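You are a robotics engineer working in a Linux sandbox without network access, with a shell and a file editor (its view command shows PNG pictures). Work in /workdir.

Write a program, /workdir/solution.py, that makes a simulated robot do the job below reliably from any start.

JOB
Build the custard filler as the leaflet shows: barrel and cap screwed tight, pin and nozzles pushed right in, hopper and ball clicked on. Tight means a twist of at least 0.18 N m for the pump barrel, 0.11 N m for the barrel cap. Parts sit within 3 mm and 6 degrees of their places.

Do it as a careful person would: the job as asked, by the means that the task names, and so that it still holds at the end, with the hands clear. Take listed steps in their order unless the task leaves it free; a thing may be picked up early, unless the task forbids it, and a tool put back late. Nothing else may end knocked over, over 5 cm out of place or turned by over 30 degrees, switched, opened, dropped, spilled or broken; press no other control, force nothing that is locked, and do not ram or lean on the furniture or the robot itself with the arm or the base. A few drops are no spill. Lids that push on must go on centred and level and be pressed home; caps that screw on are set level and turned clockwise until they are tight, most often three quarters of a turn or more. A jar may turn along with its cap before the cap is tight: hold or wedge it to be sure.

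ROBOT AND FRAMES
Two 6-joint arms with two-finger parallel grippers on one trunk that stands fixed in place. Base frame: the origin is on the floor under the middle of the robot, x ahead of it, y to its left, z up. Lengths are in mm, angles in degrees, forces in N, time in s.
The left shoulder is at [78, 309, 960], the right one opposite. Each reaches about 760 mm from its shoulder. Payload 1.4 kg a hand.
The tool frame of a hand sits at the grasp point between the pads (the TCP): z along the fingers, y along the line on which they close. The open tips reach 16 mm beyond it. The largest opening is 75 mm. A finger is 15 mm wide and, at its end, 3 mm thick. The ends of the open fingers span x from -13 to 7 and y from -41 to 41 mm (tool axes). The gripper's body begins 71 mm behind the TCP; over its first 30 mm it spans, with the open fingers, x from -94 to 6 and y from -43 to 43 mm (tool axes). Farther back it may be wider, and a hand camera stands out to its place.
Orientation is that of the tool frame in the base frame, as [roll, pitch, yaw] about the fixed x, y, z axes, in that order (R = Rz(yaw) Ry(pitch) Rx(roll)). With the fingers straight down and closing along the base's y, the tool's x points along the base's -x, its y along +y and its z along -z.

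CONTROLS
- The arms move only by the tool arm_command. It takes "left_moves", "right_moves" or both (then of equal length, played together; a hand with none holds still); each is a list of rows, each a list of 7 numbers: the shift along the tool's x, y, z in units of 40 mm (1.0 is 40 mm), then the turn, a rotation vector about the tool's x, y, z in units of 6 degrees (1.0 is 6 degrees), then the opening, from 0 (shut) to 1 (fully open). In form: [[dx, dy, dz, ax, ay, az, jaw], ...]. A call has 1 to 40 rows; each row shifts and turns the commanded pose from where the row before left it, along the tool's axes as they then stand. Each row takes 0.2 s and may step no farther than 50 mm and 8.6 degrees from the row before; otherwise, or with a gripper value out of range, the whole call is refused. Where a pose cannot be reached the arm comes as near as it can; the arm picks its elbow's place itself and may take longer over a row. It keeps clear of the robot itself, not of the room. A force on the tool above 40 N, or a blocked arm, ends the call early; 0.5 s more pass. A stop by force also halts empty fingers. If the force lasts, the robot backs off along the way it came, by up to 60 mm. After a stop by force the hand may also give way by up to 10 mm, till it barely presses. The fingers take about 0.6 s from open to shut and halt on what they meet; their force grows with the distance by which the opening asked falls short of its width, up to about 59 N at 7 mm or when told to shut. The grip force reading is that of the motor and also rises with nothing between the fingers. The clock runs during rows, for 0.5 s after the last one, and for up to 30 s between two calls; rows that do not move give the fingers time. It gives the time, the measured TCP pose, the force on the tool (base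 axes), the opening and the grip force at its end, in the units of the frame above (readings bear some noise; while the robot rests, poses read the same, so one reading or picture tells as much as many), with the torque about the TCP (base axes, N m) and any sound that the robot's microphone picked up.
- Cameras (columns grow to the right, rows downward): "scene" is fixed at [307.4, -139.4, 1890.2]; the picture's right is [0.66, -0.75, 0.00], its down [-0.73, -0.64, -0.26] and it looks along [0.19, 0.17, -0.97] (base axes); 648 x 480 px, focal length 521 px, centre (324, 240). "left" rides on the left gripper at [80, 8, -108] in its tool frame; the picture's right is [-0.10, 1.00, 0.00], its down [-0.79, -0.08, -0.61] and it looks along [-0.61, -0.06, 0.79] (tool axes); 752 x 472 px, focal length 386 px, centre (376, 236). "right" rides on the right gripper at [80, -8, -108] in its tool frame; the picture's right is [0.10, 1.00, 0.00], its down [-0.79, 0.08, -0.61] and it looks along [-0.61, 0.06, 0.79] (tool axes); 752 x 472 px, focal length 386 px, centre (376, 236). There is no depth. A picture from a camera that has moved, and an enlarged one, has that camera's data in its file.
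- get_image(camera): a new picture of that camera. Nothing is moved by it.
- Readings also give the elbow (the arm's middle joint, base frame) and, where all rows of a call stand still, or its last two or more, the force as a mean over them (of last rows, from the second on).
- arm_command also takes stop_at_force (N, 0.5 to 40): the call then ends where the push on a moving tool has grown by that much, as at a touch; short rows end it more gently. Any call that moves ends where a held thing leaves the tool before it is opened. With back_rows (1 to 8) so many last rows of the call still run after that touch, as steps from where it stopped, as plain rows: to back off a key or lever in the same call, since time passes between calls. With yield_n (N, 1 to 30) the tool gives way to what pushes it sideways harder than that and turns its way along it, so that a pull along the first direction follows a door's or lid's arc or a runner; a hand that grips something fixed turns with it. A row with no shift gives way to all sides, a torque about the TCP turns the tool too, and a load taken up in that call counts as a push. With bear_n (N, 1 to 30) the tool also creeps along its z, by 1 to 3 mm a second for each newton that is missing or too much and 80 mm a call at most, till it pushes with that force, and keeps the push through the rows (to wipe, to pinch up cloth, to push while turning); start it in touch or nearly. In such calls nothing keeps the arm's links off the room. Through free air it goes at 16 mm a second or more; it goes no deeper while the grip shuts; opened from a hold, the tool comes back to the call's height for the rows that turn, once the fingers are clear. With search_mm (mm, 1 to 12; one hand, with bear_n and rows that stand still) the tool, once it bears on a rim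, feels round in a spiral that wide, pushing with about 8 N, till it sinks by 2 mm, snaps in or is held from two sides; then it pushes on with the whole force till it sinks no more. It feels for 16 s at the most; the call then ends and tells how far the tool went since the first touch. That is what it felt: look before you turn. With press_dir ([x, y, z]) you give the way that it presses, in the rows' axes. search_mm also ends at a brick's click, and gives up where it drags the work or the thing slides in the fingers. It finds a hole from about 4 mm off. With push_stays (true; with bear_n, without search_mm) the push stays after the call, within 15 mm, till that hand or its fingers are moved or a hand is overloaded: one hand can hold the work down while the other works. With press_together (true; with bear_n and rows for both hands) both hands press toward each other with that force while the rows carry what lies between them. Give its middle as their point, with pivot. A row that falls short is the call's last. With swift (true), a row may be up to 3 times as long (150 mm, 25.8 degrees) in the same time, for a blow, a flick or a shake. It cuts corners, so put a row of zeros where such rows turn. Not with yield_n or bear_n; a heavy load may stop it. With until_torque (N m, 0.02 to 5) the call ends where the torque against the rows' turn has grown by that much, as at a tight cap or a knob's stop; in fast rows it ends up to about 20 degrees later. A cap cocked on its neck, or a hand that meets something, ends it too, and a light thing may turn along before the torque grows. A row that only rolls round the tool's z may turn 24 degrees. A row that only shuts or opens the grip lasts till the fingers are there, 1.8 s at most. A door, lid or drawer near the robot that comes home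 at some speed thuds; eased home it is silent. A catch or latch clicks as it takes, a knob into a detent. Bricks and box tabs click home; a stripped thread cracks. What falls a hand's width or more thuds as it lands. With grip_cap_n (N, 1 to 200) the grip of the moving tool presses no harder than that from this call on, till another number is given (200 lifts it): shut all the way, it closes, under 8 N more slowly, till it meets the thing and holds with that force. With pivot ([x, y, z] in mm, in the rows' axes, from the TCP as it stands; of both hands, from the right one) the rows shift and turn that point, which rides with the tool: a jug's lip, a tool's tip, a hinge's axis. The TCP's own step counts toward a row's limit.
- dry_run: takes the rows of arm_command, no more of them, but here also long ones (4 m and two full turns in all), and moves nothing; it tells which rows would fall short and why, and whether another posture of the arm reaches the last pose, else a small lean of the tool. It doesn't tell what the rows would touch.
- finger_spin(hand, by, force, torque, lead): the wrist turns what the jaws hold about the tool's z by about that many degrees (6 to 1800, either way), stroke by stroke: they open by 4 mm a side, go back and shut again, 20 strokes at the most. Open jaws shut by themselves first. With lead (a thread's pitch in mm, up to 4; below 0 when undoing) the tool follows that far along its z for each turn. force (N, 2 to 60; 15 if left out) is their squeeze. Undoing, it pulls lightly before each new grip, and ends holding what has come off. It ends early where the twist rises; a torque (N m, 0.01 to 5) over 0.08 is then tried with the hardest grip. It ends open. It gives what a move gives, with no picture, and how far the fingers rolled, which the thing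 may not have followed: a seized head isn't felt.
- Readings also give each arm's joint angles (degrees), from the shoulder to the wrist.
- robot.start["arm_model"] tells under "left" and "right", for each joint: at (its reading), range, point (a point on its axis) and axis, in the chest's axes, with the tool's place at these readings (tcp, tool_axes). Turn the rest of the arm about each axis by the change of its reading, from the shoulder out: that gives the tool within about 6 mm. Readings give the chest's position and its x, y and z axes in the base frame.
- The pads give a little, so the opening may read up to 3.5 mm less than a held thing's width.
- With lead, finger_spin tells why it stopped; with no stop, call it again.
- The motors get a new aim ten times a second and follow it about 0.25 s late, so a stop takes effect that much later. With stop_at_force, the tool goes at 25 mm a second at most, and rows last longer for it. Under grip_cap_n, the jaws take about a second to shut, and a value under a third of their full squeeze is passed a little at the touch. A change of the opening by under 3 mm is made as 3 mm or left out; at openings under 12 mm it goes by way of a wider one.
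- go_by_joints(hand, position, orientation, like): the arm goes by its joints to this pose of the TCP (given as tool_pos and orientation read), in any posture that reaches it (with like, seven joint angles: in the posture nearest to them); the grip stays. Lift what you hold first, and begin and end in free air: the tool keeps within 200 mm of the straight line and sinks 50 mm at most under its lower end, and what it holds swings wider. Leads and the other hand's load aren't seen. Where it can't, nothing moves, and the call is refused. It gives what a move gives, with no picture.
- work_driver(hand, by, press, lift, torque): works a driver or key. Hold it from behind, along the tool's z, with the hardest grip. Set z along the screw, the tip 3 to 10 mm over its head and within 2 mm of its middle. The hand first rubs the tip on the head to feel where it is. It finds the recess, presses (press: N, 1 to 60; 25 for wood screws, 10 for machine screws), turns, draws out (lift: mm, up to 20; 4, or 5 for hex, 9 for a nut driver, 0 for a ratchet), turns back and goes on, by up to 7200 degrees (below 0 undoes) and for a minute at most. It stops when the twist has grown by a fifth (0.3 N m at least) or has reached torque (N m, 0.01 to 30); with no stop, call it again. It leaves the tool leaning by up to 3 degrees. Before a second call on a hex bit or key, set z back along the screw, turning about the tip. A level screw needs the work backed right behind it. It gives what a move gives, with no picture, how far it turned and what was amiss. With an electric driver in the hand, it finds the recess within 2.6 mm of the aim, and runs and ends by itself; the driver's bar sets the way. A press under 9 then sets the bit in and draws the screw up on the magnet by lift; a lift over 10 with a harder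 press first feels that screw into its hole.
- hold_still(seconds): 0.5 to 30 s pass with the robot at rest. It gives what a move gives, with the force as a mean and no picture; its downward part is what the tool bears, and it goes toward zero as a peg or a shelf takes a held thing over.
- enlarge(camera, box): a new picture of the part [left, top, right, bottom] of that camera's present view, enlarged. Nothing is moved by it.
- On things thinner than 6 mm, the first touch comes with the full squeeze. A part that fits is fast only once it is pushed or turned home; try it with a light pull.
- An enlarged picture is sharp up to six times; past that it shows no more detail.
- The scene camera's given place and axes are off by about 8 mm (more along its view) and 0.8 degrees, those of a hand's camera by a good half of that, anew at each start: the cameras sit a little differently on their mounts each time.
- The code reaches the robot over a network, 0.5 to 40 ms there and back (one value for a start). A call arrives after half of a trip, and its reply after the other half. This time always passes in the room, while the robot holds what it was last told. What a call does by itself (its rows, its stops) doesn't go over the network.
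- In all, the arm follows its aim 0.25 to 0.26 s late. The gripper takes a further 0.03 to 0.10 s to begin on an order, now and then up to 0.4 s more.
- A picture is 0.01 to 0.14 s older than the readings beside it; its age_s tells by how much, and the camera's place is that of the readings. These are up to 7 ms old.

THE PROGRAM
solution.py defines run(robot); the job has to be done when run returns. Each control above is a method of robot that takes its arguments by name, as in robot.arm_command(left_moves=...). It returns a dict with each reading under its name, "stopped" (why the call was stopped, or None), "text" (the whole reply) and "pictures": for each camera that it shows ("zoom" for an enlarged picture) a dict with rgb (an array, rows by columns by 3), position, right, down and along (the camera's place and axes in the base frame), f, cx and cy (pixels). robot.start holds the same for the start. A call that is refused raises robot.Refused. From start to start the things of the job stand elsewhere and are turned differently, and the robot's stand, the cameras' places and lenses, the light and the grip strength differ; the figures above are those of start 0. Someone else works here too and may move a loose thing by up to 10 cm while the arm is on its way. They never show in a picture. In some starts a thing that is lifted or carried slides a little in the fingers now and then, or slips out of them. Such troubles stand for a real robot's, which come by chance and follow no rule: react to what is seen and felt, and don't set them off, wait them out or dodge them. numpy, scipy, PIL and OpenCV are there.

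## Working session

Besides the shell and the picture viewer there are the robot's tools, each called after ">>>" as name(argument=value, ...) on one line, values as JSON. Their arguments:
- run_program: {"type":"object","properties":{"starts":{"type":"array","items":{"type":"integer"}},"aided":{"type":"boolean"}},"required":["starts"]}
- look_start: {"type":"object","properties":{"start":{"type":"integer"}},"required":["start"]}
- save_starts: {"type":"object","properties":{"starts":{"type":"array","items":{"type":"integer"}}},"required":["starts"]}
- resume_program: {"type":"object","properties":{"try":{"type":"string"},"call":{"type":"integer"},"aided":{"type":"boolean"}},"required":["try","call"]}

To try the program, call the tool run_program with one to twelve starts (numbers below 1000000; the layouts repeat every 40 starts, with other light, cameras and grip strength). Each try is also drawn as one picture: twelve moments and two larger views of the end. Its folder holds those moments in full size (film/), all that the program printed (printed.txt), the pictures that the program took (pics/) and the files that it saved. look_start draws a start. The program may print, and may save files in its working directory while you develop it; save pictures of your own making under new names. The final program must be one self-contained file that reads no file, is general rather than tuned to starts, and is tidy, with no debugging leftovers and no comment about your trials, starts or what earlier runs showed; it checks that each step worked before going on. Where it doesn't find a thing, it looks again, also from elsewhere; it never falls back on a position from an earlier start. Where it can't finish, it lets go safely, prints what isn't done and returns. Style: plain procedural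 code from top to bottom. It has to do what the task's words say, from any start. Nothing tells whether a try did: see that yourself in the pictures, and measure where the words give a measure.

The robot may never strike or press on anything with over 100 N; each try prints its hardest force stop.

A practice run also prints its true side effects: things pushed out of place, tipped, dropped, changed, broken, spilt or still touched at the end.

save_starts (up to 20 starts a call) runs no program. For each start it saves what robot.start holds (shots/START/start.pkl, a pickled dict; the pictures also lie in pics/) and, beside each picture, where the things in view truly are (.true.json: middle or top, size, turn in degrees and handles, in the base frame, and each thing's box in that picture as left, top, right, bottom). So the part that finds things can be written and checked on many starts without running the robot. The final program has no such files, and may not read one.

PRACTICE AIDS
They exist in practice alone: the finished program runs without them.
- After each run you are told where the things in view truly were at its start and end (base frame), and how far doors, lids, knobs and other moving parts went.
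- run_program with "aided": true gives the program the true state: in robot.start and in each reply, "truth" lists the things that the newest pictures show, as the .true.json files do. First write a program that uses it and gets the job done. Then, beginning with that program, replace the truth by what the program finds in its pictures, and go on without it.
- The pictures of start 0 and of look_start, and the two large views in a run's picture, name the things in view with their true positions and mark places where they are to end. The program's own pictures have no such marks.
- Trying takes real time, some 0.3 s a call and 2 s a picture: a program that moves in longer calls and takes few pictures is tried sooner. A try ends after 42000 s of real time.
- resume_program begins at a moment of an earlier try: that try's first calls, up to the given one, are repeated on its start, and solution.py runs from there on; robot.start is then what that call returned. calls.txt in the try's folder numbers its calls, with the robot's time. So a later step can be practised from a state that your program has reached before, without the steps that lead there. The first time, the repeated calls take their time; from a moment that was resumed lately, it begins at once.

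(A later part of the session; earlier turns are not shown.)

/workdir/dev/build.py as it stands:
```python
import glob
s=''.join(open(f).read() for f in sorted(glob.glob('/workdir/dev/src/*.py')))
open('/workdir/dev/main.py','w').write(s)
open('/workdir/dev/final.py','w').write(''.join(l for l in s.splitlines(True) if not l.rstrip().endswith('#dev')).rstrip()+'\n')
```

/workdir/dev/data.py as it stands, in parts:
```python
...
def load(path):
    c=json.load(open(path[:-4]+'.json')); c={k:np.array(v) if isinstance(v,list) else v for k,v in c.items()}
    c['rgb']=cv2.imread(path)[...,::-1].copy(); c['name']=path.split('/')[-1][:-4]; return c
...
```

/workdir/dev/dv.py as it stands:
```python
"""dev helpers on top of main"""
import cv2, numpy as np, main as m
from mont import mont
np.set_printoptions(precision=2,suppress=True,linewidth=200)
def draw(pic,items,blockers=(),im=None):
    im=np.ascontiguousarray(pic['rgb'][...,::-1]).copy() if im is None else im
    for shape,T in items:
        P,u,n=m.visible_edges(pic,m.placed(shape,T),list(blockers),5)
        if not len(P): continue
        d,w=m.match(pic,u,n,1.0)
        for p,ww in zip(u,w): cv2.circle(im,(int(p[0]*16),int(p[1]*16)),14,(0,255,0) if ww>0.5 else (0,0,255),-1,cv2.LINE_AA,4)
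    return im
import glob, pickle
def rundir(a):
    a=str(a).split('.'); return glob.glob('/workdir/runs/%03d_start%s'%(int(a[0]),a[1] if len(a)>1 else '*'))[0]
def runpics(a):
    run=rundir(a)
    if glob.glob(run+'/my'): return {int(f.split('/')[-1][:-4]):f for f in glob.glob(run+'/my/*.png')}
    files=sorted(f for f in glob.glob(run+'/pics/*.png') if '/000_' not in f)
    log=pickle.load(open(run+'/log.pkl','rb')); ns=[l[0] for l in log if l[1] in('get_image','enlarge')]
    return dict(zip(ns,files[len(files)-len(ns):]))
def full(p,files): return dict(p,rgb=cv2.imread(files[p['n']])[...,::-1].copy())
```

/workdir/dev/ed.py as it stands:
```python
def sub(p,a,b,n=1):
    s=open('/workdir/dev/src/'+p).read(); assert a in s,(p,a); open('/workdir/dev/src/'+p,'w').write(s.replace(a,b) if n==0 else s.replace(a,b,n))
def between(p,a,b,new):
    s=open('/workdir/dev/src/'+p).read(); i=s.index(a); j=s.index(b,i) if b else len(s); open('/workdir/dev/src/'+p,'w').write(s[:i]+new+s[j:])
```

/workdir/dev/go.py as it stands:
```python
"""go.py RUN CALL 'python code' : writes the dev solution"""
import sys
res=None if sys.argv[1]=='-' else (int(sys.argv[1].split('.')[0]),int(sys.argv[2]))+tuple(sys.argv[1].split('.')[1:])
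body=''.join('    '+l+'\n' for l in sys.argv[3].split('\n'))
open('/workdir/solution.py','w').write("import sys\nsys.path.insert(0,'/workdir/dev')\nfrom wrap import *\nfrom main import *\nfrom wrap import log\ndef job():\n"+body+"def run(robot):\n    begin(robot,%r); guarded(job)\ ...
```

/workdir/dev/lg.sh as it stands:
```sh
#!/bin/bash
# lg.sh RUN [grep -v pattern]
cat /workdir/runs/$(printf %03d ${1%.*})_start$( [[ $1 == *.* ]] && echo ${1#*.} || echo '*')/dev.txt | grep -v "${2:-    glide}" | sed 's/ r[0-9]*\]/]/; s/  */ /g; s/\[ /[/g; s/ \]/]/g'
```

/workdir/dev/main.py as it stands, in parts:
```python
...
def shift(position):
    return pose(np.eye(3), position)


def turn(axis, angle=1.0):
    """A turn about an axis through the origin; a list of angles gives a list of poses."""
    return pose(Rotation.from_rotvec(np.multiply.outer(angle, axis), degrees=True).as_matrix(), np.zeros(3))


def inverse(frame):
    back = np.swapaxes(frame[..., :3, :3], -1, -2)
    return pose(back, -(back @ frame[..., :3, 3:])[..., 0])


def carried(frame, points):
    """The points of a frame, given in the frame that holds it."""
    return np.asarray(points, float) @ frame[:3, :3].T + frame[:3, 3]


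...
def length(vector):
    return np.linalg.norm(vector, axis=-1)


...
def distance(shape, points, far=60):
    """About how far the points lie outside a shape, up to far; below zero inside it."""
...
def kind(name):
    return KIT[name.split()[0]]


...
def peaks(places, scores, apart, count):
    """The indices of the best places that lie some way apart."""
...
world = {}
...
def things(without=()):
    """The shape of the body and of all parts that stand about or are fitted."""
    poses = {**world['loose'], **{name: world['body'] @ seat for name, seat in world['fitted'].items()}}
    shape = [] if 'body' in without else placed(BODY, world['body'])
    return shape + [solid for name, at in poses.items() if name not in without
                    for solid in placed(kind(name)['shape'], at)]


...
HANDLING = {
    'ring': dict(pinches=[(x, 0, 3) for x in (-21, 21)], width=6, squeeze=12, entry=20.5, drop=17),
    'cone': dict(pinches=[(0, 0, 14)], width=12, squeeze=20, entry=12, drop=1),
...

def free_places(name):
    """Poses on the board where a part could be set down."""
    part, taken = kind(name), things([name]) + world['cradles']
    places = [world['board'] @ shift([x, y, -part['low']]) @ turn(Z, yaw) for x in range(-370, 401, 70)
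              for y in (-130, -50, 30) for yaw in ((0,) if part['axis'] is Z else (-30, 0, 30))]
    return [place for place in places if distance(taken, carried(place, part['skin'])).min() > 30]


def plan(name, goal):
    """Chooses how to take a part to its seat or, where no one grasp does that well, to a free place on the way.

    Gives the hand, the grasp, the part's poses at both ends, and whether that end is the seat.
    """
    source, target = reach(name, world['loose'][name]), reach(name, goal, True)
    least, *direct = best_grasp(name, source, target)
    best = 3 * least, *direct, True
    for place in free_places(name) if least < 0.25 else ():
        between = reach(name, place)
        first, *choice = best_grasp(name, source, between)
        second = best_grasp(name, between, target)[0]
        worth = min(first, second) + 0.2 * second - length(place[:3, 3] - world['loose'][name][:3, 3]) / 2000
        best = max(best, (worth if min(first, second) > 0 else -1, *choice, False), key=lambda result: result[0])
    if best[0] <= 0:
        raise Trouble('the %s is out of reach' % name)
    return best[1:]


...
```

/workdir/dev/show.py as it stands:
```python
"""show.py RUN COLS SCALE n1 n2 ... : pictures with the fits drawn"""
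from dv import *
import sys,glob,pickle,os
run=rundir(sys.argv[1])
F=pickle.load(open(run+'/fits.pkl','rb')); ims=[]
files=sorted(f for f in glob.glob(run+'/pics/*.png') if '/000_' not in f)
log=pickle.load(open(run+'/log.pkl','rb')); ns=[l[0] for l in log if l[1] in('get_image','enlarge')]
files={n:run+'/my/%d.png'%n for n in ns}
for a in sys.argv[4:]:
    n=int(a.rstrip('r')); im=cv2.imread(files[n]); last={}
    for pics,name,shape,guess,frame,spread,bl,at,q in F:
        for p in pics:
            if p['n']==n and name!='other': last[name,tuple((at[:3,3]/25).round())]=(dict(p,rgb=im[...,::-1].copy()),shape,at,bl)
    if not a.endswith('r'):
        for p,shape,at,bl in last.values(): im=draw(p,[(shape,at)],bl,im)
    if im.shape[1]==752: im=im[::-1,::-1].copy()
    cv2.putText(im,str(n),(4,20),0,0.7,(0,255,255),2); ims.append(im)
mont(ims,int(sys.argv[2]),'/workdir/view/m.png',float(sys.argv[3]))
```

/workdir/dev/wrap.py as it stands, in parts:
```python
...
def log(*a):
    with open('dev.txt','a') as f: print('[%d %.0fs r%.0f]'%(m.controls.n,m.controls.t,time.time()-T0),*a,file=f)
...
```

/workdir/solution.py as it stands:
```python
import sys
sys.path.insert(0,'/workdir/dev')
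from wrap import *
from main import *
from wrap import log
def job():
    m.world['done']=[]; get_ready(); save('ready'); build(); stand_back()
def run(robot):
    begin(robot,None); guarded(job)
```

View /workdir/view/m.png

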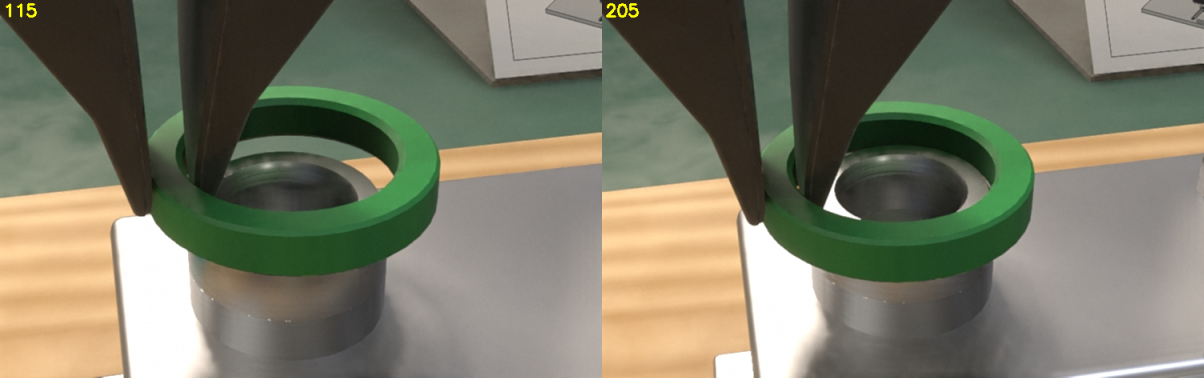

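```bash
cd /workdir/dev; ls ../runs/011_start0/pics | grep png | tail -8 | tr '\n' ' '; python3 - <<'E'
import pickle,glob,cv2,numpy as np
L=pickle.load(open('/workdir/runs/011_start0/log.pkl','rb'))
for n,name,k,r in L:
    if 70<=n<=79: print(n,name,{a:b for a,b in k.items() if 'moves' not in a},r.get('left_finger_gap'),r.get('left_grasp_force'),r.get('stopped'))
fs=sorted(glob.glob('/workdir/runs/011_start0/pics/*.png'))
ims=[cv2.imread(f) for f in fs]
sel=[(f,i) for f,i in zip(fs,ims)][-6:]
print([f.split('/')[-1] for f,_ in sel])
out=[cv2.resize(i[::-1,::-1],(500,314)) for _,i in sel]
cv2.imwrite('/workdir/view/m.png',np.vstack([np.hstack(out[:3]),np.hstack(out[3:])]))
E
```

```text
076_right.png 083_left.png 086_left.png 091_zoom.png 096_left.png 097_zoom.png 70 get_image {'camera': 'left'} None None None
71 arm_command {} 68.1 0.1 None
72 arm_command {'grip_cap_n': 20} 44.2 1.2 None
73 arm_command {} 44.2 0.0 None
74 enlarge {'camera': 'left', 'box': [225, 94, 521, 280]} None None None
75 arm_command {} 44.2 0.0 None
76 arm_command {} 44.2 0.1 None
77 arm_command {} 44.2 0.1 None
78 get_image {'camera': 'left'} None None None
79 enlarge {'camera': 'left', 'box': [239, 86, 516, 260]} None None None
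['076_right.png', '083_left.png', '086_left.png', '091_zoom.png', '096_left.png', '097_zoom.png']
```

View /workdir/view/m.png

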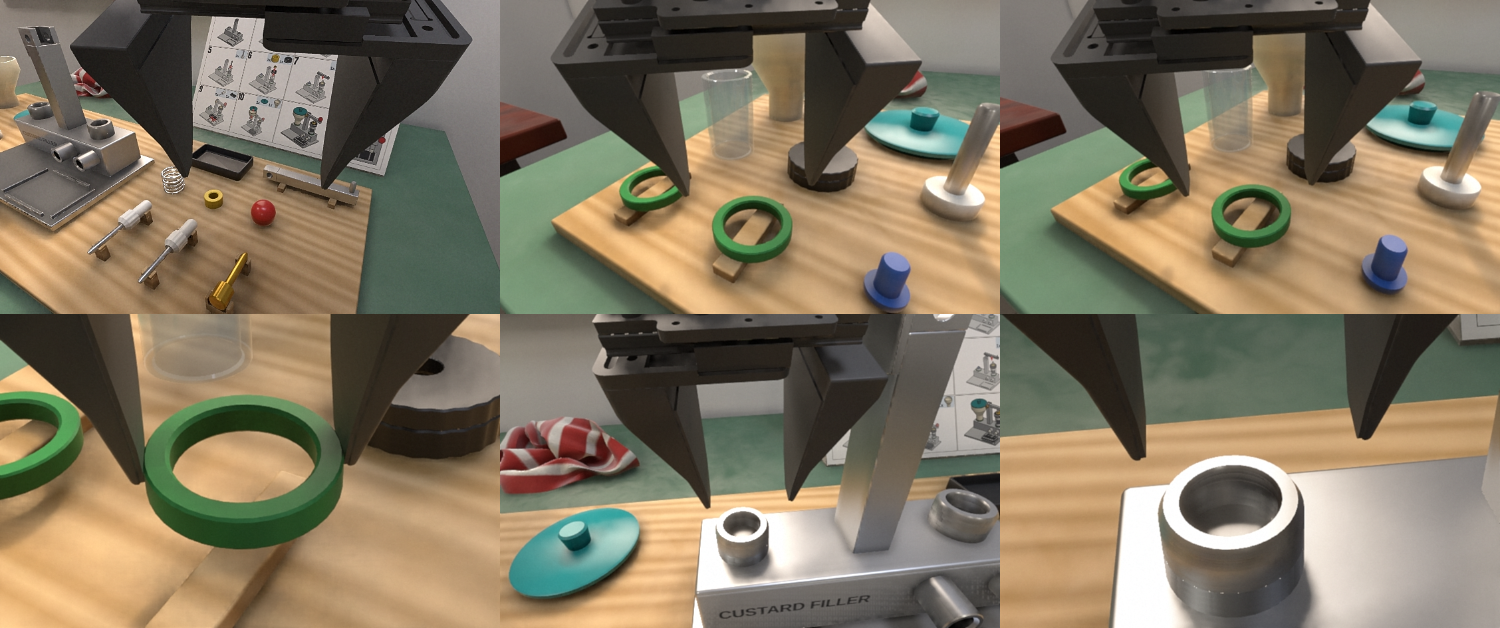

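```bash
cd /workdir/dev; python3 - <<'E'
import pickle,glob,cv2,numpy as np
L=pickle.load(open('/workdir/runs/011_start0/log.pkl','rb'))
for n,name,k,r in L:
    if 71<=n<=77 and 'left_moves' in k: print(n,len(k['left_moves']),[round(x[6]*75,1) for x in k['left_moves']][:5]); 
    if n in(72,73): print(r['text'][:900])
L=pickle.load(open('/workdir/runs/046_start0/log.pkl','rb'))
for n,name,k,r in L:
    if n in(88,89): print(n,r['left_finger_gap'],r['left_grasp_force'])
E
grep -n "'ring'" ../runs/011_start0/solution.py | head
```

```text
71 3 [67.6, 67.6, 67.6]
72 3 [45.3, 45.3, 45.3]
time: 100.2
left_tool_pos: [425.5, 361.1, 772.2]
left_orientation: [178.0, 23.5, -145.7]
left_force: [-1.0, -0.1, 0.9]
left_mean force: [-0.96, 0.26, 0.72]
left_ft_torque: [-0.05, 0.0, -0.03]
left_finger_gap: 44.2
left_grasp_force: 1.2
left_joint angles: [-6.8, 28.8, 0.0, 120.3, 10.6, 102.3, 25.6]
left_elbow: [205.9, 318.0, 1191.2]
right_tool_pos: [280.4, -375.2, 1036.6]
right_orientation: [179.6, 12.4, 159.6]
right_force: [1.7, -1.6, 0.7]
right_mean force: [1.35, -0.23, 1.06]
right_ft_torque: [0.01, -0.03, 0.01]
right_finger_gap: 74.9
right_grasp_force: 0.1
right_joint angles: [-19.2, -8.9, 0.0, 98.9, 77.6, 89.8, 1.2]
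right_elbow: [40.0, -292.9, 1220.9]
left joints allow a turn about the tool's z of: [150.0, -90.0]
chest position: [-0.1, 0.1, 959.9]
chest axes: [[1.0, 0.0, 0.0], [0.0, 1.0, 0.0], [0.0, 0.0, 1.0]]
73 3 [45.3, 45.3, 45.3]
time: 101.4
left_tool_pos: [426.6, 361.0, 799.7]
left_orientation: [178.1, 23.7, -145.7]
left_force: [0.0, 0.8, -1.3]
left_ft_torque: [0.01, -0.03, -0.02]
left_finger_gap: 44.2
left_grasp_force: 0.0
left_joint angles: [-6.8, 24.7, 0.0, 118.6, 16.2, 102.4, 25.6]
left_elbow: [189.9, 314.8, 1200.0]
right_tool_pos: [280.4, -375.3, 1036.6]
right_orientation: [179.6, 12.4, 159.6]
right_force: [1.6, -0.1, 0.8]
right_ft_torque: [0.01, -0.03, 0.03]
right_finger_gap: 74.9
right_grasp_force: 0.2
right_joint angles: [-19.2, -8.9, 0.0, 98.9, 77.6, 89.8, 1.2]
right_elbow: [40.0, -292.9, 1220.9]
left joints allow a turn about the tool's z of: [150.0, -90.0]
chest position: [-0.1, 0.1, 959.9]
chest axes: [[1.0, 0.0, 0.0], [0.0, 1.0, 0.0], [0.0, 0.0, 1.0]]
75 18 [45.3, 45.3, 45.3, 45.3, 45.3]
76 2 [45.3, 45.3]
77 3 [45.3, 45.3, 45.3]
88 6.8 30.9
89 6.8 30.9
```

```bash
cd /workdir/dev; cat ed.py; python3 - <<'E'
from ed import *
sub('f_planning',"'ring': dict(pinches=[(x, 0, 3) for x in (-21, 21)], width=6, squeeze=12, entry=20.5, drop=17),","'ring': dict(pinches=[(0, 0, 0.5)], width=48, squeeze=8, entry=20.5, drop=3),")
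between('f_planning',"def free_places(name):","def plan(name, goal):",'''def free_places(name):
    """Poses on the board where a part could be set down."""
    part, taken = kind(name), things([name]) + world['cradles']
    places = np.array([world['board'] @ shift([x, y, -part['low']]) for x in range(-400, 421, 20) for y in range(-140, 101, 20)])
    room = np.array([distance(taken, carried(place, part['skin'])).min() - 15 for place in places])
    return [places[k] @ turn(Z, yaw) for k in peaks(places[:, :3, 3], room, 60, 20)
            for yaw in ((0,) if part['axis'] is Z else (-30, 0, 30))]


''')
E
python3 build.py; python3 go.py 46.0 75 "put_in('ring 1'); truth('ring'); put_in('ring 2'); truth('ring'); print([m.pretty(m.inverse(m.world['board'])@p)[:2] for p in free_places('ball')])"
```

```text
def sub(p,a,b,n=1):
    s=open('/workdir/dev/src/'+p).read(); assert a in s,(p,a); open('/workdir/dev/src/'+p,'w').write(s.replace(a,b) if n==0 else s.replace(a,b,n))
def between(p,a,b,new):
    s=open('/workdir/dev/src/'+p).read(); i=s.index(a); j=s.index(b,i) if b else len(s); open('/workdir/dev/src/'+p,'w').write(s[:i]+new+s[j:])Traceback (most recent call last):
  File "<stdin>", line 2, in <module>
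  File "/workdir/dev/ed.py", line 2, in sub
    s=open('/workdir/dev/src/'+p).read(); assert a in s,(p,a); open('/workdir/dev/src/'+p,'w').write(s.replace(a,b) if n==0 else s.replace(a,b,n))
      ~~~~^^^^^^^^^^^^^^^^^^^^^^^
FileNotFoundError: [Errno 2] No such file or directory: '/workdir/dev/src/f_planning'
```

>>> resume_program(try="046_start0", call=75, aided=true)

```text
start 0: the program ran to its end; ended at 334 s after 190 calls; force stops 0; side effects: none; picture: runs/047_start0/film.png
truly, at the start (base frame, mm): filler body middle [510.0, 40.0, 855.0], turned -91.0 degrees; valve cone middle [428.0, 288.0, 764.0], turned -91.0 degrees; seal ring middle [429.0, 448.0, 763.0], turned -91.0 degrees; valve cone middle [427.0, 228.0, 764.0], turned -91.0 degrees; seal ring middle [428.0, 363.0, 763.0], turned -91.0 degrees; return spring middle [558.0, -153.0, 767.0], turned -91.0 degrees; piston middle [517.0, 258.0, 788.0], turned -91.0 degrees; dose collar middle [558.0, -223.0, 759.0], turned -91.0 degrees; pump handle middle [642.0, -334.0, 776.0], turned -91.0 degrees; pivot pin middle [460.0, -307.0, 772.0], turned -91.0 degrees; drip catcher middle [643.0, -184.0, 761.0], turned -91.0 degrees; filling nozzle middle [458.0, -162.0, 772.0], turned -91.0 degrees; filling nozzle middle [458.0, -232.0, 772.0], turned -91.0 degrees; hopper top middle [628.0, 276.0, 767.0], turned -91.0 degrees; pump barrel middle [519.0, 438.0, 789.0], turned -91.0 degrees; barrel cap middle [518.0, 348.0, 761.0], turned -91.0 degrees
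truly, at the end (base frame, mm): filler body middle [510.0, 40.0, 855.0], turned -91.0 degrees; valve cone middle [428.0, 288.0, 764.0], turned -91.0 degrees; valve cone middle [427.0, 228.0, 764.0], turned -91.0 degrees; seal ring middle [555.0, 126.0, 830.0], turned -114.0 degrees; return spring middle [558.0, -153.0, 767.0], turned -91.0 degrees; dose collar middle [558.0, -223.0, 759.0], turned -91.0 degrees; pump handle middle [642.0, -334.0, 776.0], turned -91.0 degrees; pivot pin middle [460.0, -307.0, 772.0], turned -91.0 degrees; drip catcher middle [643.0, -184.0, 761.0], turned -91.0 degrees; filling nozzle middle [458.0, -162.0, 772.0], turned -91.0 degrees; filling nozzle middle [458.0, -232.0, 772.0], turned -91.0 degrees; hopper top middle [628.0, 276.0, 767.0], turned -91.0 degrees; pump barrel middle [519.0, 438.0, 789.0], turned -91.0 degrees; ball grip middle [557.0, -298.0, 767.0], turned -91.0 degrees; custard hopper middle [629.0, 426.0, 806.0], turned -91.0 degrees; filler board middle [535.0, 37.0, 756.0], turned -91.0 degrees
k_seat(hand, name)
    ~~~~~~~~~~^^^^^^^^^^^^
  File "/workdir/dev/main.py", line 1559, in check_seat
    raise Trouble('the %s does not sit right' % name)
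main.Trouble: the ring 1 does not sit right
```

```bash
cd /workdir/dev; cat > ed.py <<'E'
def path(p): return '/workdir/dev/src/'+p+('' if p.endswith('.py') else '.py')
def sub(p,a,b,n=1):
    s=open(path(p)).read(); assert a in s,(p,a); open(path(p),'w').write(s.replace(a,b) if n==0 else s.replace(a,b,n))
def between(p,a,b,new):
    s=open(path(p)).read(); i=s.index(a); j=s.index(b,i) if b else len(s); open(path(p),'w').write(s[:i]+new+s[j:])
E
python3 - <<'E'
from ed import *
sub('f_planning',"'ring': dict(pinches=[(x, 0, 3) for x in (-21, 21)], width=6, squeeze=12, entry=20.5, drop=17),","'ring': dict(pinches=[(0, 0, 0.5)], width=48, squeeze=8, entry=20.5, drop=3),")
between('f_planning',"def free_places(name):","def plan(name, goal):",'''def free_places(name):
    """Poses on the board where a part could be set down."""
    part, taken = kind(name), things([name]) + world['cradles']
    places = np.array([world['board'] @ shift([x, y, -part['low']]) for x in range(-400, 421, 20) for y in range(-140, 101, 20)])
    room = np.array([distance(taken, carried(place, part['skin'])).min() - 15 for place in places])
    return [places[k] @ turn(Z, yaw) for k in peaks(places[:, :3, 3], room, 60, 20)
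            for yaw in ((0,) if part['axis'] is Z else (-30, 0, 30))]


''')
E
python3 build.py; python3 go.py 46.0 75 "put_in('ring 1'); truth('ring'); put_in('ring 2'); truth('ring'); log([m.pretty(m.inverse(m.world['board'])@p)[:2].tolist() for p in free_places('ball')])"; grep -n "'ring': dict(pinch" main.py
```

```text
1019:    'ring': dict(pinches=[(0, 0, 0.5)], width=48, squeeze=8, entry=20.5, drop=3),
```

>>> resume_program(try="046_start0", call=75, aided=true)

```text
start 0: the program ran to its end; ended at 237 s after 99 calls; force stops 0; side effects: none; picture: runs/048_start0/film.png
truly, at the start (base frame, mm): filler body middle [510.0, 40.0, 855.0], turned -91.0 degrees; valve cone middle [428.0, 288.0, 764.0], turned -91.0 degrees; seal ring middle [429.0, 448.0, 763.0], turned -91.0 degrees; valve cone middle [427.0, 228.0, 764.0], turned -91.0 degrees; seal ring middle [428.0, 363.0, 763.0], turned -91.0 degrees; return spring middle [558.0, -153.0, 767.0], turned -91.0 degrees; piston middle [517.0, 258.0, 788.0], turned -91.0 degrees; dose collar middle [558.0, -223.0, 759.0], turned -91.0 degrees; pump handle middle [642.0, -334.0, 776.0], turned -91.0 degrees; pivot pin middle [460.0, -307.0, 772.0], turned -91.0 degrees; drip catcher middle [643.0, -184.0, 761.0], turned -91.0 degrees; filling nozzle middle [458.0, -162.0, 772.0], turned -91.0 degrees; filling nozzle middle [458.0, -232.0, 772.0], turned -91.0 degrees; hopper top middle [628.0, 276.0, 767.0], turned -91.0 degrees; pump barrel middle [519.0, 438.0, 789.0], turned -91.0 degrees; barrel cap middle [518.0, 348.0, 761.0], turned -91.0 degrees
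truly, at the end (base frame, mm): filler body middle [510.0, 40.0, 855.0], turned -91.0 degrees; valve cone middle [428.0, 288.0, 764.0], turned -91.0 degrees; seal ring middle [429.0, 448.0, 763.0], turned -91.0 degrees; valve cone middle [427.0, 228.0, 764.0], turned -91.0 degrees; seal ring middle [430.0, 365.0, 763.0], turned -79.0 degrees; return spring middle [558.0, -153.0, 767.0], turned -91.0 degrees; piston middle [517.0, 258.0, 788.0], turned -91.0 degrees; dose collar middle [558.0, -223.0, 759.0], turned -91.0 degrees; pump handle middle [642.0, -334.0, 776.0], turned -91.0 degrees; pivot pin middle [460.0, -307.0, 772.0], turned -91.0 degrees; drip catcher middle [643.0, -184.0, 761.0], turned -91.0 degrees; filling nozzle middle [458.0, -162.0, 772.0], turned -91.0 degrees; filling nozzle middle [458.0, -232.0, 772.0], turned -91.0 degrees; hopper top middle [628.0, 276.0, 767.0], turned -91.0 degrees; pump barrel middle [519.0, 438.0, 789.0], turned -91.0 degrees; barrel cap middle [518.0, 348.0, 761.0], turned -91.0 degrees
ame, goal)
                        ~~~~^^^^^^^^^^^^
  File "/workdir/dev/main.py", line 1237, in pick
    raise Trouble('the %s cannot be taken up' % name)
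main.Trouble: the ring 1 cannot be taken up
```

```bash
cd /workdir/dev; ./lg.sh 48 "    glide\|trim\|  fit body\|search" | tail -60 | cut -c1-260
```

```text
[75 110s] grasp ring 1 left tilt 38 1.13 1.06
[82 121s] fit ring [82] q 0.72 d [-4.2 0.3 -1.7 -0.2 0. 0.]
[86 125s] fit ring [86] q 0.70 d [-0.3 -0.2 -0.4 -0. 0. 0.]
[87 126s] pick miss [0. -0.6 -0.4 -0. -0.2 0.2]
[88 130s] gap 29.1 for 48 [0.4 -0.9 0.3 0. -0.2 -0.1]
[90 133s] grasp ring 1 left tilt 38 1.13 1.06
[96 138s] fit ring [96] q 0.72 d [-0.3 -1.5 0.1 -0.1 0. -0.]
[100 142s] fit ring [100] q 0.71 d [0.1 -0.2 -0.1 0. 0. 0.]
[101 144s] pick miss [-0.3 0.9 0.2 0.1 0. 0.1]
[102 148s] gap 28.3 for 48 [0.7 0.9 0.5 -0.2 0.1 -0.3]
[104 150s] grasp ring 1 left tilt 38 1.13 1.06
[110 156s] fit ring [110] q 0.72 d [0.6 0.6 0.2 -0. -0. 0.]
[114 159s] fit ring [114] q 0.70 d [-0.1 0. -0. 0.1 0. -0.]
[115 161s] pick miss [0.2 0.6 -0.2 -0.1 -0.1 0.3]
[116 165s] gap 26.8 for 48 [0.8 0.7 0.6 -0.2 -0.1 0.4]
[118 167s] grasp ring 1 left tilt 38 1.13 1.06
[124 173s] fit ring [124] q 0.71 d [0.6 0.5 -0. -0. -0.1 -0.]
[128 177s] fit ring [128] q 0.71 d [0.1 -0.1 -0.1 -0. 0. 0.]
[129 179s] pick miss [-1. -0.5 -0.3 -0.1 -0.3 0.4]
[130 183s] gap 27.0 for 48 [0.4 -0.9 0.8 0. -0.1 0.3]
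[132 185s] grasp ring 1 left tilt 38 1.13 1.06
[138 191s] fit ring [138] q 0.72 d [-1.3 -0. 0.1 -0. -0. 0.]
[142 194s] fit ring [142] q 0.71 d [0.1 0. 0.1 -0. 0. -0.]
[143 196s] pick miss [-0.4 0.9 -1.1 -0.1 -0.1 -0.]
[144 200s] gap 26.8 for 48 [-0.1 0.8 -0.1 -0.3 -0.1 0.1]
[146 202s] grasp ring 1 left tilt 38 1.13 1.06
[152 208s] fit ring [152] q 0.72 d [0.8 0.8 -0.1 0. 0. -0.]
[156 211s] fit ring [156] q 0.71 d [0.1 -0.1 0. 0. -0. -0.]
[157 213s] pick miss [-0.9 0.3 -0.7 -0.1 -0.3 0.2]
[158 217s] gap 26.8 for 48 [-0.1 0.3 0.5 -0.2 -0.1 0.2]
[160 219s] grasp ring 1 left tilt 38 1.13 1.06
[166 225s] fit ring [166] q 0.72 d [0.3 0.3 0. -0. 0. 0.]
[170 228s] fit ring [170] q 0.71 d [-0. 0.1 0. -0. 0. -0.]
[171 230s] pick miss [0.4 0.5 0.3 0.1 0.2 -0.2]
[172 234s] gap 26.8 for 48 [1.7 1.1 0.4 -0.2 -0. -0.1]
[174 237s] Traceback (most recent call last):
 File "/workdir/dev/wrap.py", line 68, in guarded
 try: f()
 ~^^
 File "solution.py", line 7, in job
 put_in('ring 1'); truth('ring'); put_in('ring 2'); truth('ring'); log([m.pretty(m.inverse(m.world['board'])@p)[:2].tolist() for p in free_places('ball')])
 ~~~~~~^^^^^^^^^^
 File "/workdir/dev/main.py", line 1593, in put_in
 hand, part = bring(name), kind(name)
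 ~~~~~^^^^^^
 File "/workdir/dev/main.py", line 1568, in bring
 hand, end, seated = pick(name, goal)
 ~~~~^^^^^^^^^^^^
 File "/workdir/dev/main.py", line 1237, in pick
 raise Trouble('the %s cannot be taken up' % name)
main.Trouble: the ring 1 cannot be taken up
```

```bash
cd /workdir/dev; python3 - <<'E'
import pickle,numpy as np, main as m
for run in ('046_start0','046_start1','021_start0'):
    F=pickle.load(open('/workdir/runs/%s/fits.pkl'%run,'rb')); k=0
    for pics,name,shape,guess,frame,spread,bl,at,q in F:
        if name=='ring' and pics[0]['hand'] and 85<pics[0]['n']<135 and q>0.5:
            h=pics[0]['hand']; out=[]
            for s,side in ((h[1],1),(h[4],-1)):
                c=m.carried(m.inverse(at)@s['frame'],np.array(m.FINGER[0])*[1,side,1]); c=c[c[:,2].argsort()[:2]]
                out.append(np.c_[m.length(c[:,:2]),c[:,2]].round(1).tolist())
            print(run,pics[0]['n'],round(q,2),out)
E
```

```text
046_start0 86 0.76 [[[33.7, 25.0], [35.9, 26.2]], [[9.8, 25.1], [8.0, 26.3]]]
046_start0 91 0.79 [[[24.4, 1.4], [26.6, 2.6]], [[17.9, 1.2], [16.1, 2.3]]]
046_start0 95 0.77 [[[24.3, 1.4], [26.5, 2.6]], [[18.1, 1.3], [16.3, 2.4]]]
046_start0 101 0.78 [[[24.3, 1.4], [26.5, 2.6]], [[18.1, 1.3], [16.3, 2.4]]]
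046_start0 106 0.76 [[[24.3, 1.4], [26.5, 2.6]], [[18.1, 1.3], [16.2, 2.4]]]
046_start0 115 0.77 [[[24.3, 1.4], [26.5, 2.6]], [[18.1, 1.3], [16.2, 2.4]]]
046_start0 121 0.76 [[[24.3, 1.4], [26.5, 2.6]], [[18.1, 1.3], [16.2, 2.4]]]
046_start0 126 0.77 [[[24.3, 1.4], [26.5, 2.6]], [[18.1, 1.3], [16.3, 2.4]]]
046_start0 132 0.77 [[[24.3, 1.4], [26.5, 2.6]], [[18.1, 1.3], [16.2, 2.4]]]
046_start1 86 0.76 [[[33.5, 25.9], [35.8, 27.1]], [[9.7, 26.0], [8.0, 27.2]]]
046_start1 91 0.79 [[[24.7, 2.2], [26.9, 3.4]], [[18.5, 2.0], [16.7, 3.1]]]
046_start1 95 0.77 [[[24.8, 2.3], [27.0, 3.5]], [[18.5, 2.1], [16.8, 3.2]]]
046_start1 101 0.76 [[[24.8, 2.2], [27.0, 3.5]], [[18.5, 2.1], [16.8, 3.2]]]
046_start1 109 0.76 [[[24.8, 2.3], [27.0, 3.5]], [[18.5, 2.1], [16.8, 3.3]]]
046_start1 115 0.76 [[[24.7, 2.3], [27.0, 3.5]], [[18.5, 2.1], [16.7, 3.2]]]
046_start1 122 0.75 [[[24.8, 2.3], [27.0, 3.5]], [[18.5, 2.1], [16.8, 3.3]]]
046_start1 132 0.72 [[[88.6, 97.1], [88.9, 99.0]], [[118.4, 71.4], [120.4, 71.8]]]
021_start0 97 0.68 [[[14.0, 32.9], [12.2, 33.8]], [[38.1, 33.2], [40.3, 34.2]]]
021_start0 100 0.67 [[[7.8, 26.6], [6.5, 27.5]], [[31.5, 26.8], [33.8, 27.8]]]
021_start0 104 0.8 [[[18.2, 2.5], [16.2, 3.4]], [[23.3, 2.6], [25.6, 3.6]]]
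021_start0 107 0.76 [[[18.2, 2.5], [16.2, 3.5]], [[23.3, 2.6], [25.6, 3.6]]]
021_start0 112 0.78 [[[18.2, 2.6], [16.2, 3.6]], [[23.3, 2.6], [25.6, 3.6]]]
021_start0 116 0.76 [[[18.2, 2.6], [16.2, 3.5]], [[23.3, 2.6], [25.6, 3.6]]]
021_start0 123 0.76 [[[18.1, 2.6], [16.2, 3.6]], [[23.2, 2.6], [25.5, 3.6]]]
021_start0 128 0.76 [[[18.9, 47.4], [16.9, 48.3]], [[35.2, 47.6], [37.5, 48.6]]]
```

```bash
cd /workdir/dev; python3 go.py 46.0 75 "name='ring 1'; part=kind(name); goal=world['body']@shift(SEATS[name])
hand, hold, world['loose'][name], end, seated = plan(name, goal)
for gap in (44,39):
    open_jaw(hand, 66)
    travel(hand, shift(40 * Z) @ world['loose'][name] @ hold)
    settle(hand, shift(32 * Z) @ world['loose'][name] @ hold); locate(hand,name)
    settle(hand, shift(24 * Z) @ world['loose'][name] @ hold); locate(hand,name)
    at=world['loose'][name]; glide(hand, shift(-2*Z)@at@hold, 40)
    arms[hand].update(jaw=gap,held=name,grip=inverse(tool_of(hand))@at); r=play(hand,[arms[hand]['aim']]*3,grip_cap_n=200)
    log(gap,r['left_finger_gap'],r['left_grasp_force']); snap(hand,held_points(hand))
    glide(hand, shift(12 * Z) @ tool_of(hand)); snap(hand,held_points(hand))
    r=note(m.controls.hold_still(seconds=8)); log(gap,r['left_finger_gap'],r['left_grasp_force']); snap(hand,held_points(hand))
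    glide(hand, at@hold, 40); open_jaw(hand,66); glide(hand, shift(35 * Z) @ tool_of(hand))"
```

```text
(no output)
```

>>> resume_program(try="046_start0", call=75)

```text
start 0: the program ran to its end; ended at 170 s after 45 calls; force stops 0; side effects: none; picture: runs/049_start0/film.png
truly, at the start (base frame, mm): filler body middle [510.0, 40.0, 855.0], turned -91.0 degrees; valve cone middle [428.0, 288.0, 764.0], turned -91.0 degrees; seal ring middle [429.0, 448.0, 763.0], turned -91.0 degrees; valve cone middle [427.0, 228.0, 764.0], turned -91.0 degrees; seal ring middle [428.0, 363.0, 763.0], turned -91.0 degrees; return spring middle [558.0, -153.0, 767.0], turned -91.0 degrees; piston middle [517.0, 258.0, 788.0], turned -91.0 degrees; dose collar middle [558.0, -223.0, 759.0], turned -91.0 degrees; pump handle middle [642.0, -334.0, 776.0], turned -91.0 degrees; pivot pin middle [460.0, -307.0, 772.0], turned -91.0 degrees; drip catcher middle [643.0, -184.0, 761.0], turned -91.0 degrees; filling nozzle middle [458.0, -162.0, 772.0], turned -91.0 degrees; filling nozzle middle [458.0, -232.0, 772.0], turned -91.0 degrees; hopper top middle [628.0, 276.0, 767.0], turned -91.0 degrees; pump barrel middle [519.0, 438.0, 789.0], turned -91.0 degrees; barrel cap middle [518.0, 348.0, 761.0], turned -91.0 degrees
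truly, at the end (base frame, mm): filler body middle [510.0, 40.0, 855.0], turned -91.0 degrees; valve cone middle [428.0, 288.0, 764.0], turned -91.0 degrees; seal ring middle [429.0, 448.0, 763.0], turned -91.0 degrees; valve cone middle [427.0, 228.0, 764.0], turned -91.0 degrees; seal ring middle [423.0, 363.0, 763.0], turned -89.0 degrees; return spring middle [558.0, -153.0, 767.0], turned -91.0 degrees; piston middle [517.0, 258.0, 788.0], turned -91.0 degrees; dose collar middle [558.0, -223.0, 759.0], turned -91.0 degrees; pump handle middle [642.0, -334.0, 776.0], turned -91.0 degrees; pivot pin middle [460.0, -307.0, 772.0], turned -91.0 degrees; drip catcher middle [643.0, -184.0, 761.0], turned -91.0 degrees; filling nozzle middle [458.0, -162.0, 772.0], turned -91.0 degrees; filling nozzle middle [458.0, -232.0, 772.0], turned -91.0 degrees; hopper top middle [628.0, 276.0, 767.0], turned -91.0 degrees; pump barrel middle [519.0, 438.0, 789.0], turned -91.0 degrees; barrel cap middle [518.0, 348.0, 761.0], turned -91.0 degrees
```

```bash
cd /workdir/dev; ./lg.sh 49 "    glide\|trim\|  fit body\|search" | tail -20 | cut -c1-260; python3 show.py 49 3 0.65 $(python3 -c "
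import pickle;print(*[str(l[0])+'r' for l in pickle.load(open('/workdir/runs/049_start0/log.pkl','rb')) if l[1]=='enlarge'])")
```

```text
[75 110s] grasp ring 1 left tilt 38 1.13 1.06
[82 121s] fit ring [82] q 0.72 d [-4.4 0.2 -2.1 -0.1 -0. -0.]
[86 125s] fit ring [86] q 0.71 d [0. 0.1 0. -0.1 -0. -0.]
[88 128s] 44 44.2 1.4
[94 140s] 44 43.9 0.1
[104 148s] fit ring [104] q 0.72 d [-5.9 2. -0.1 -0. 0. 0.]
[108 152s] fit ring [108] q 0.69 d [-0.2 -0.1 0.1 0.1 0.1 0.]
[110 155s] 39 39.3 0.8
[116 166s] 39 39.3 1.3
```

View /workdir/view/m.png

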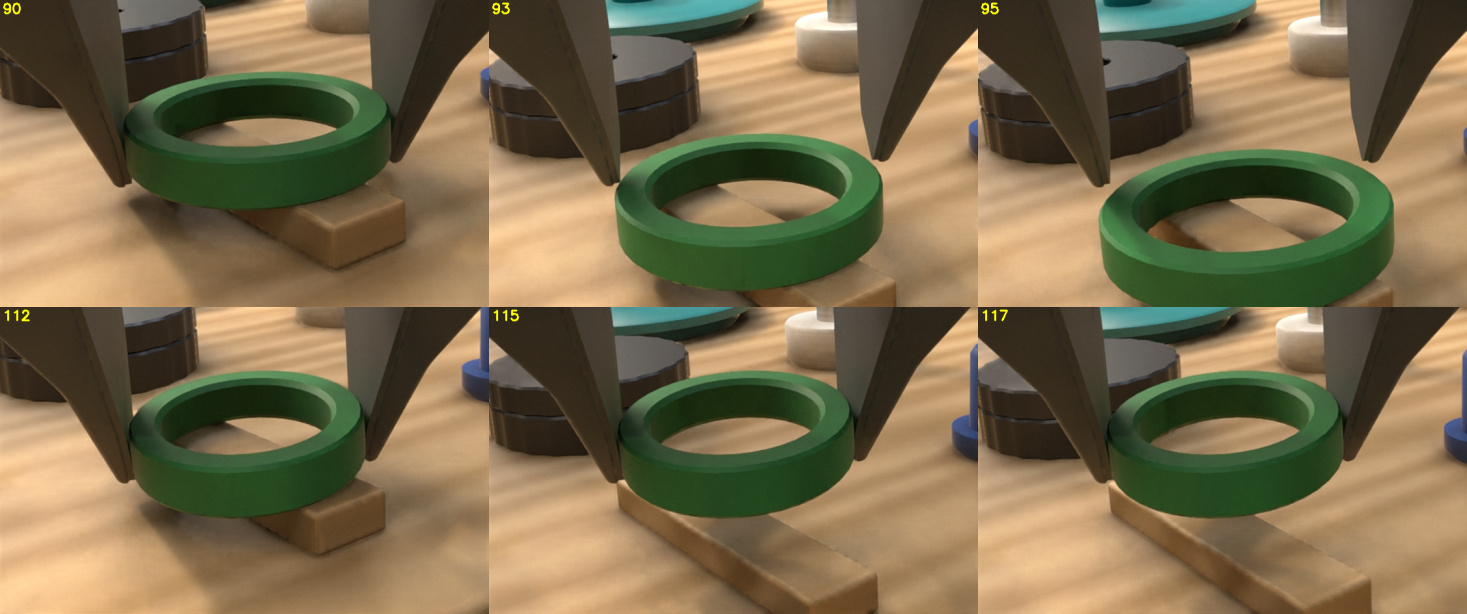

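```bash
cd /workdir/dev; ./lg.sh 47 "    glide\|trim\|  fit\|search" | grep "dip\|rock\|SEATED\|gap" | cut -c1-120; python3 show.py 46.1 2 0.8 109r 122r 127r 132r
```

```text
[88 128s] gap 6.5 for 6 [1.2 -0.1 0.5 -0.2 -0.1 -0.2]
[106 149s] dip 0 [0.2 0.1 21. -0.9 -0.7 -0.1]
[107 154s] rock [-0. 0.2 20.5 -0. -0.3 -0.2]
[118 164s] dip 0 [-0.3 -0.3 20.8 -0.4 0.1 0.1]
[119 168s] rock [-0.5 -0.6 20.4 -0. 0. -0.]
[133 182s] dip 1.2 [-0.2 0.7 21.1 -0.4 0.3 -0.2]
[134 186s] rock [-0.2 0.5 21.2 0.2 0.1 -0.1]
[146 197s] dip -1.2 [-0.6 -1.1 20.7 -0.5 -0.2 -0.1]
[147 202s] rock [-0.8 1.5 20.6 0.2 -0.1 0.]
[161 215s] dip 0 [-0. 0.3 21.2 -0.5 -0.4 -0.1]
[162 220s] rock [-0. 2.7 21. 0.5 -0.3 0.]
[174 230s] dip 2.4 [0.7 2.2 21.2 -1. -0.2 -0.1]
[175 235s] rock [-0.7 2.6 21.3 0.4 -0.3 -0.]
[187 246s] dip -2.4 [-0.5 -1.9 19.1 -0.6 -0.3 -0.8]
[188 250s] rock [-1.8 -0.7 17.8 -0.4 -0. -0.2]
[202 264s] dip 0 [-0.6 -0.3 20.9 -1.2 0.3 -0.]
[203 269s] rock [-0.1 1.4 21. 0.1 -0.1 -0.1]
[224 286s] dip 3.5 [0.6 3.4 20.9 -0.9 0.1 -0.]
[225 291s] rock [0.8 4. 20.9 0.7 -0.4 -0.]
[241 307s] dip -3.5 [-0.9 -2.6 19.4 -0.5 0.7 0.4]
[242 312s] rock [-2.7 -2.5 16.4 -0.5 0.9 -0.2]
[250 318s] SEATED ring 1 0.26 [-1.1 4.6 -2.9 2.9 -5.2 -0.1]
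[255 323s] SEATED ring 1 0.24 [-1.2 4. 4.3 0.8 0.3 -0.]
[260 328s] SEATED ring 1 0.26 [-1.7 -0.5 4.1 8.6 0.5 -0.]
[265 334s] SEATED ring 1 0.4 [3.1 3.7 11.3 8.4 -22.6 -0.]
```

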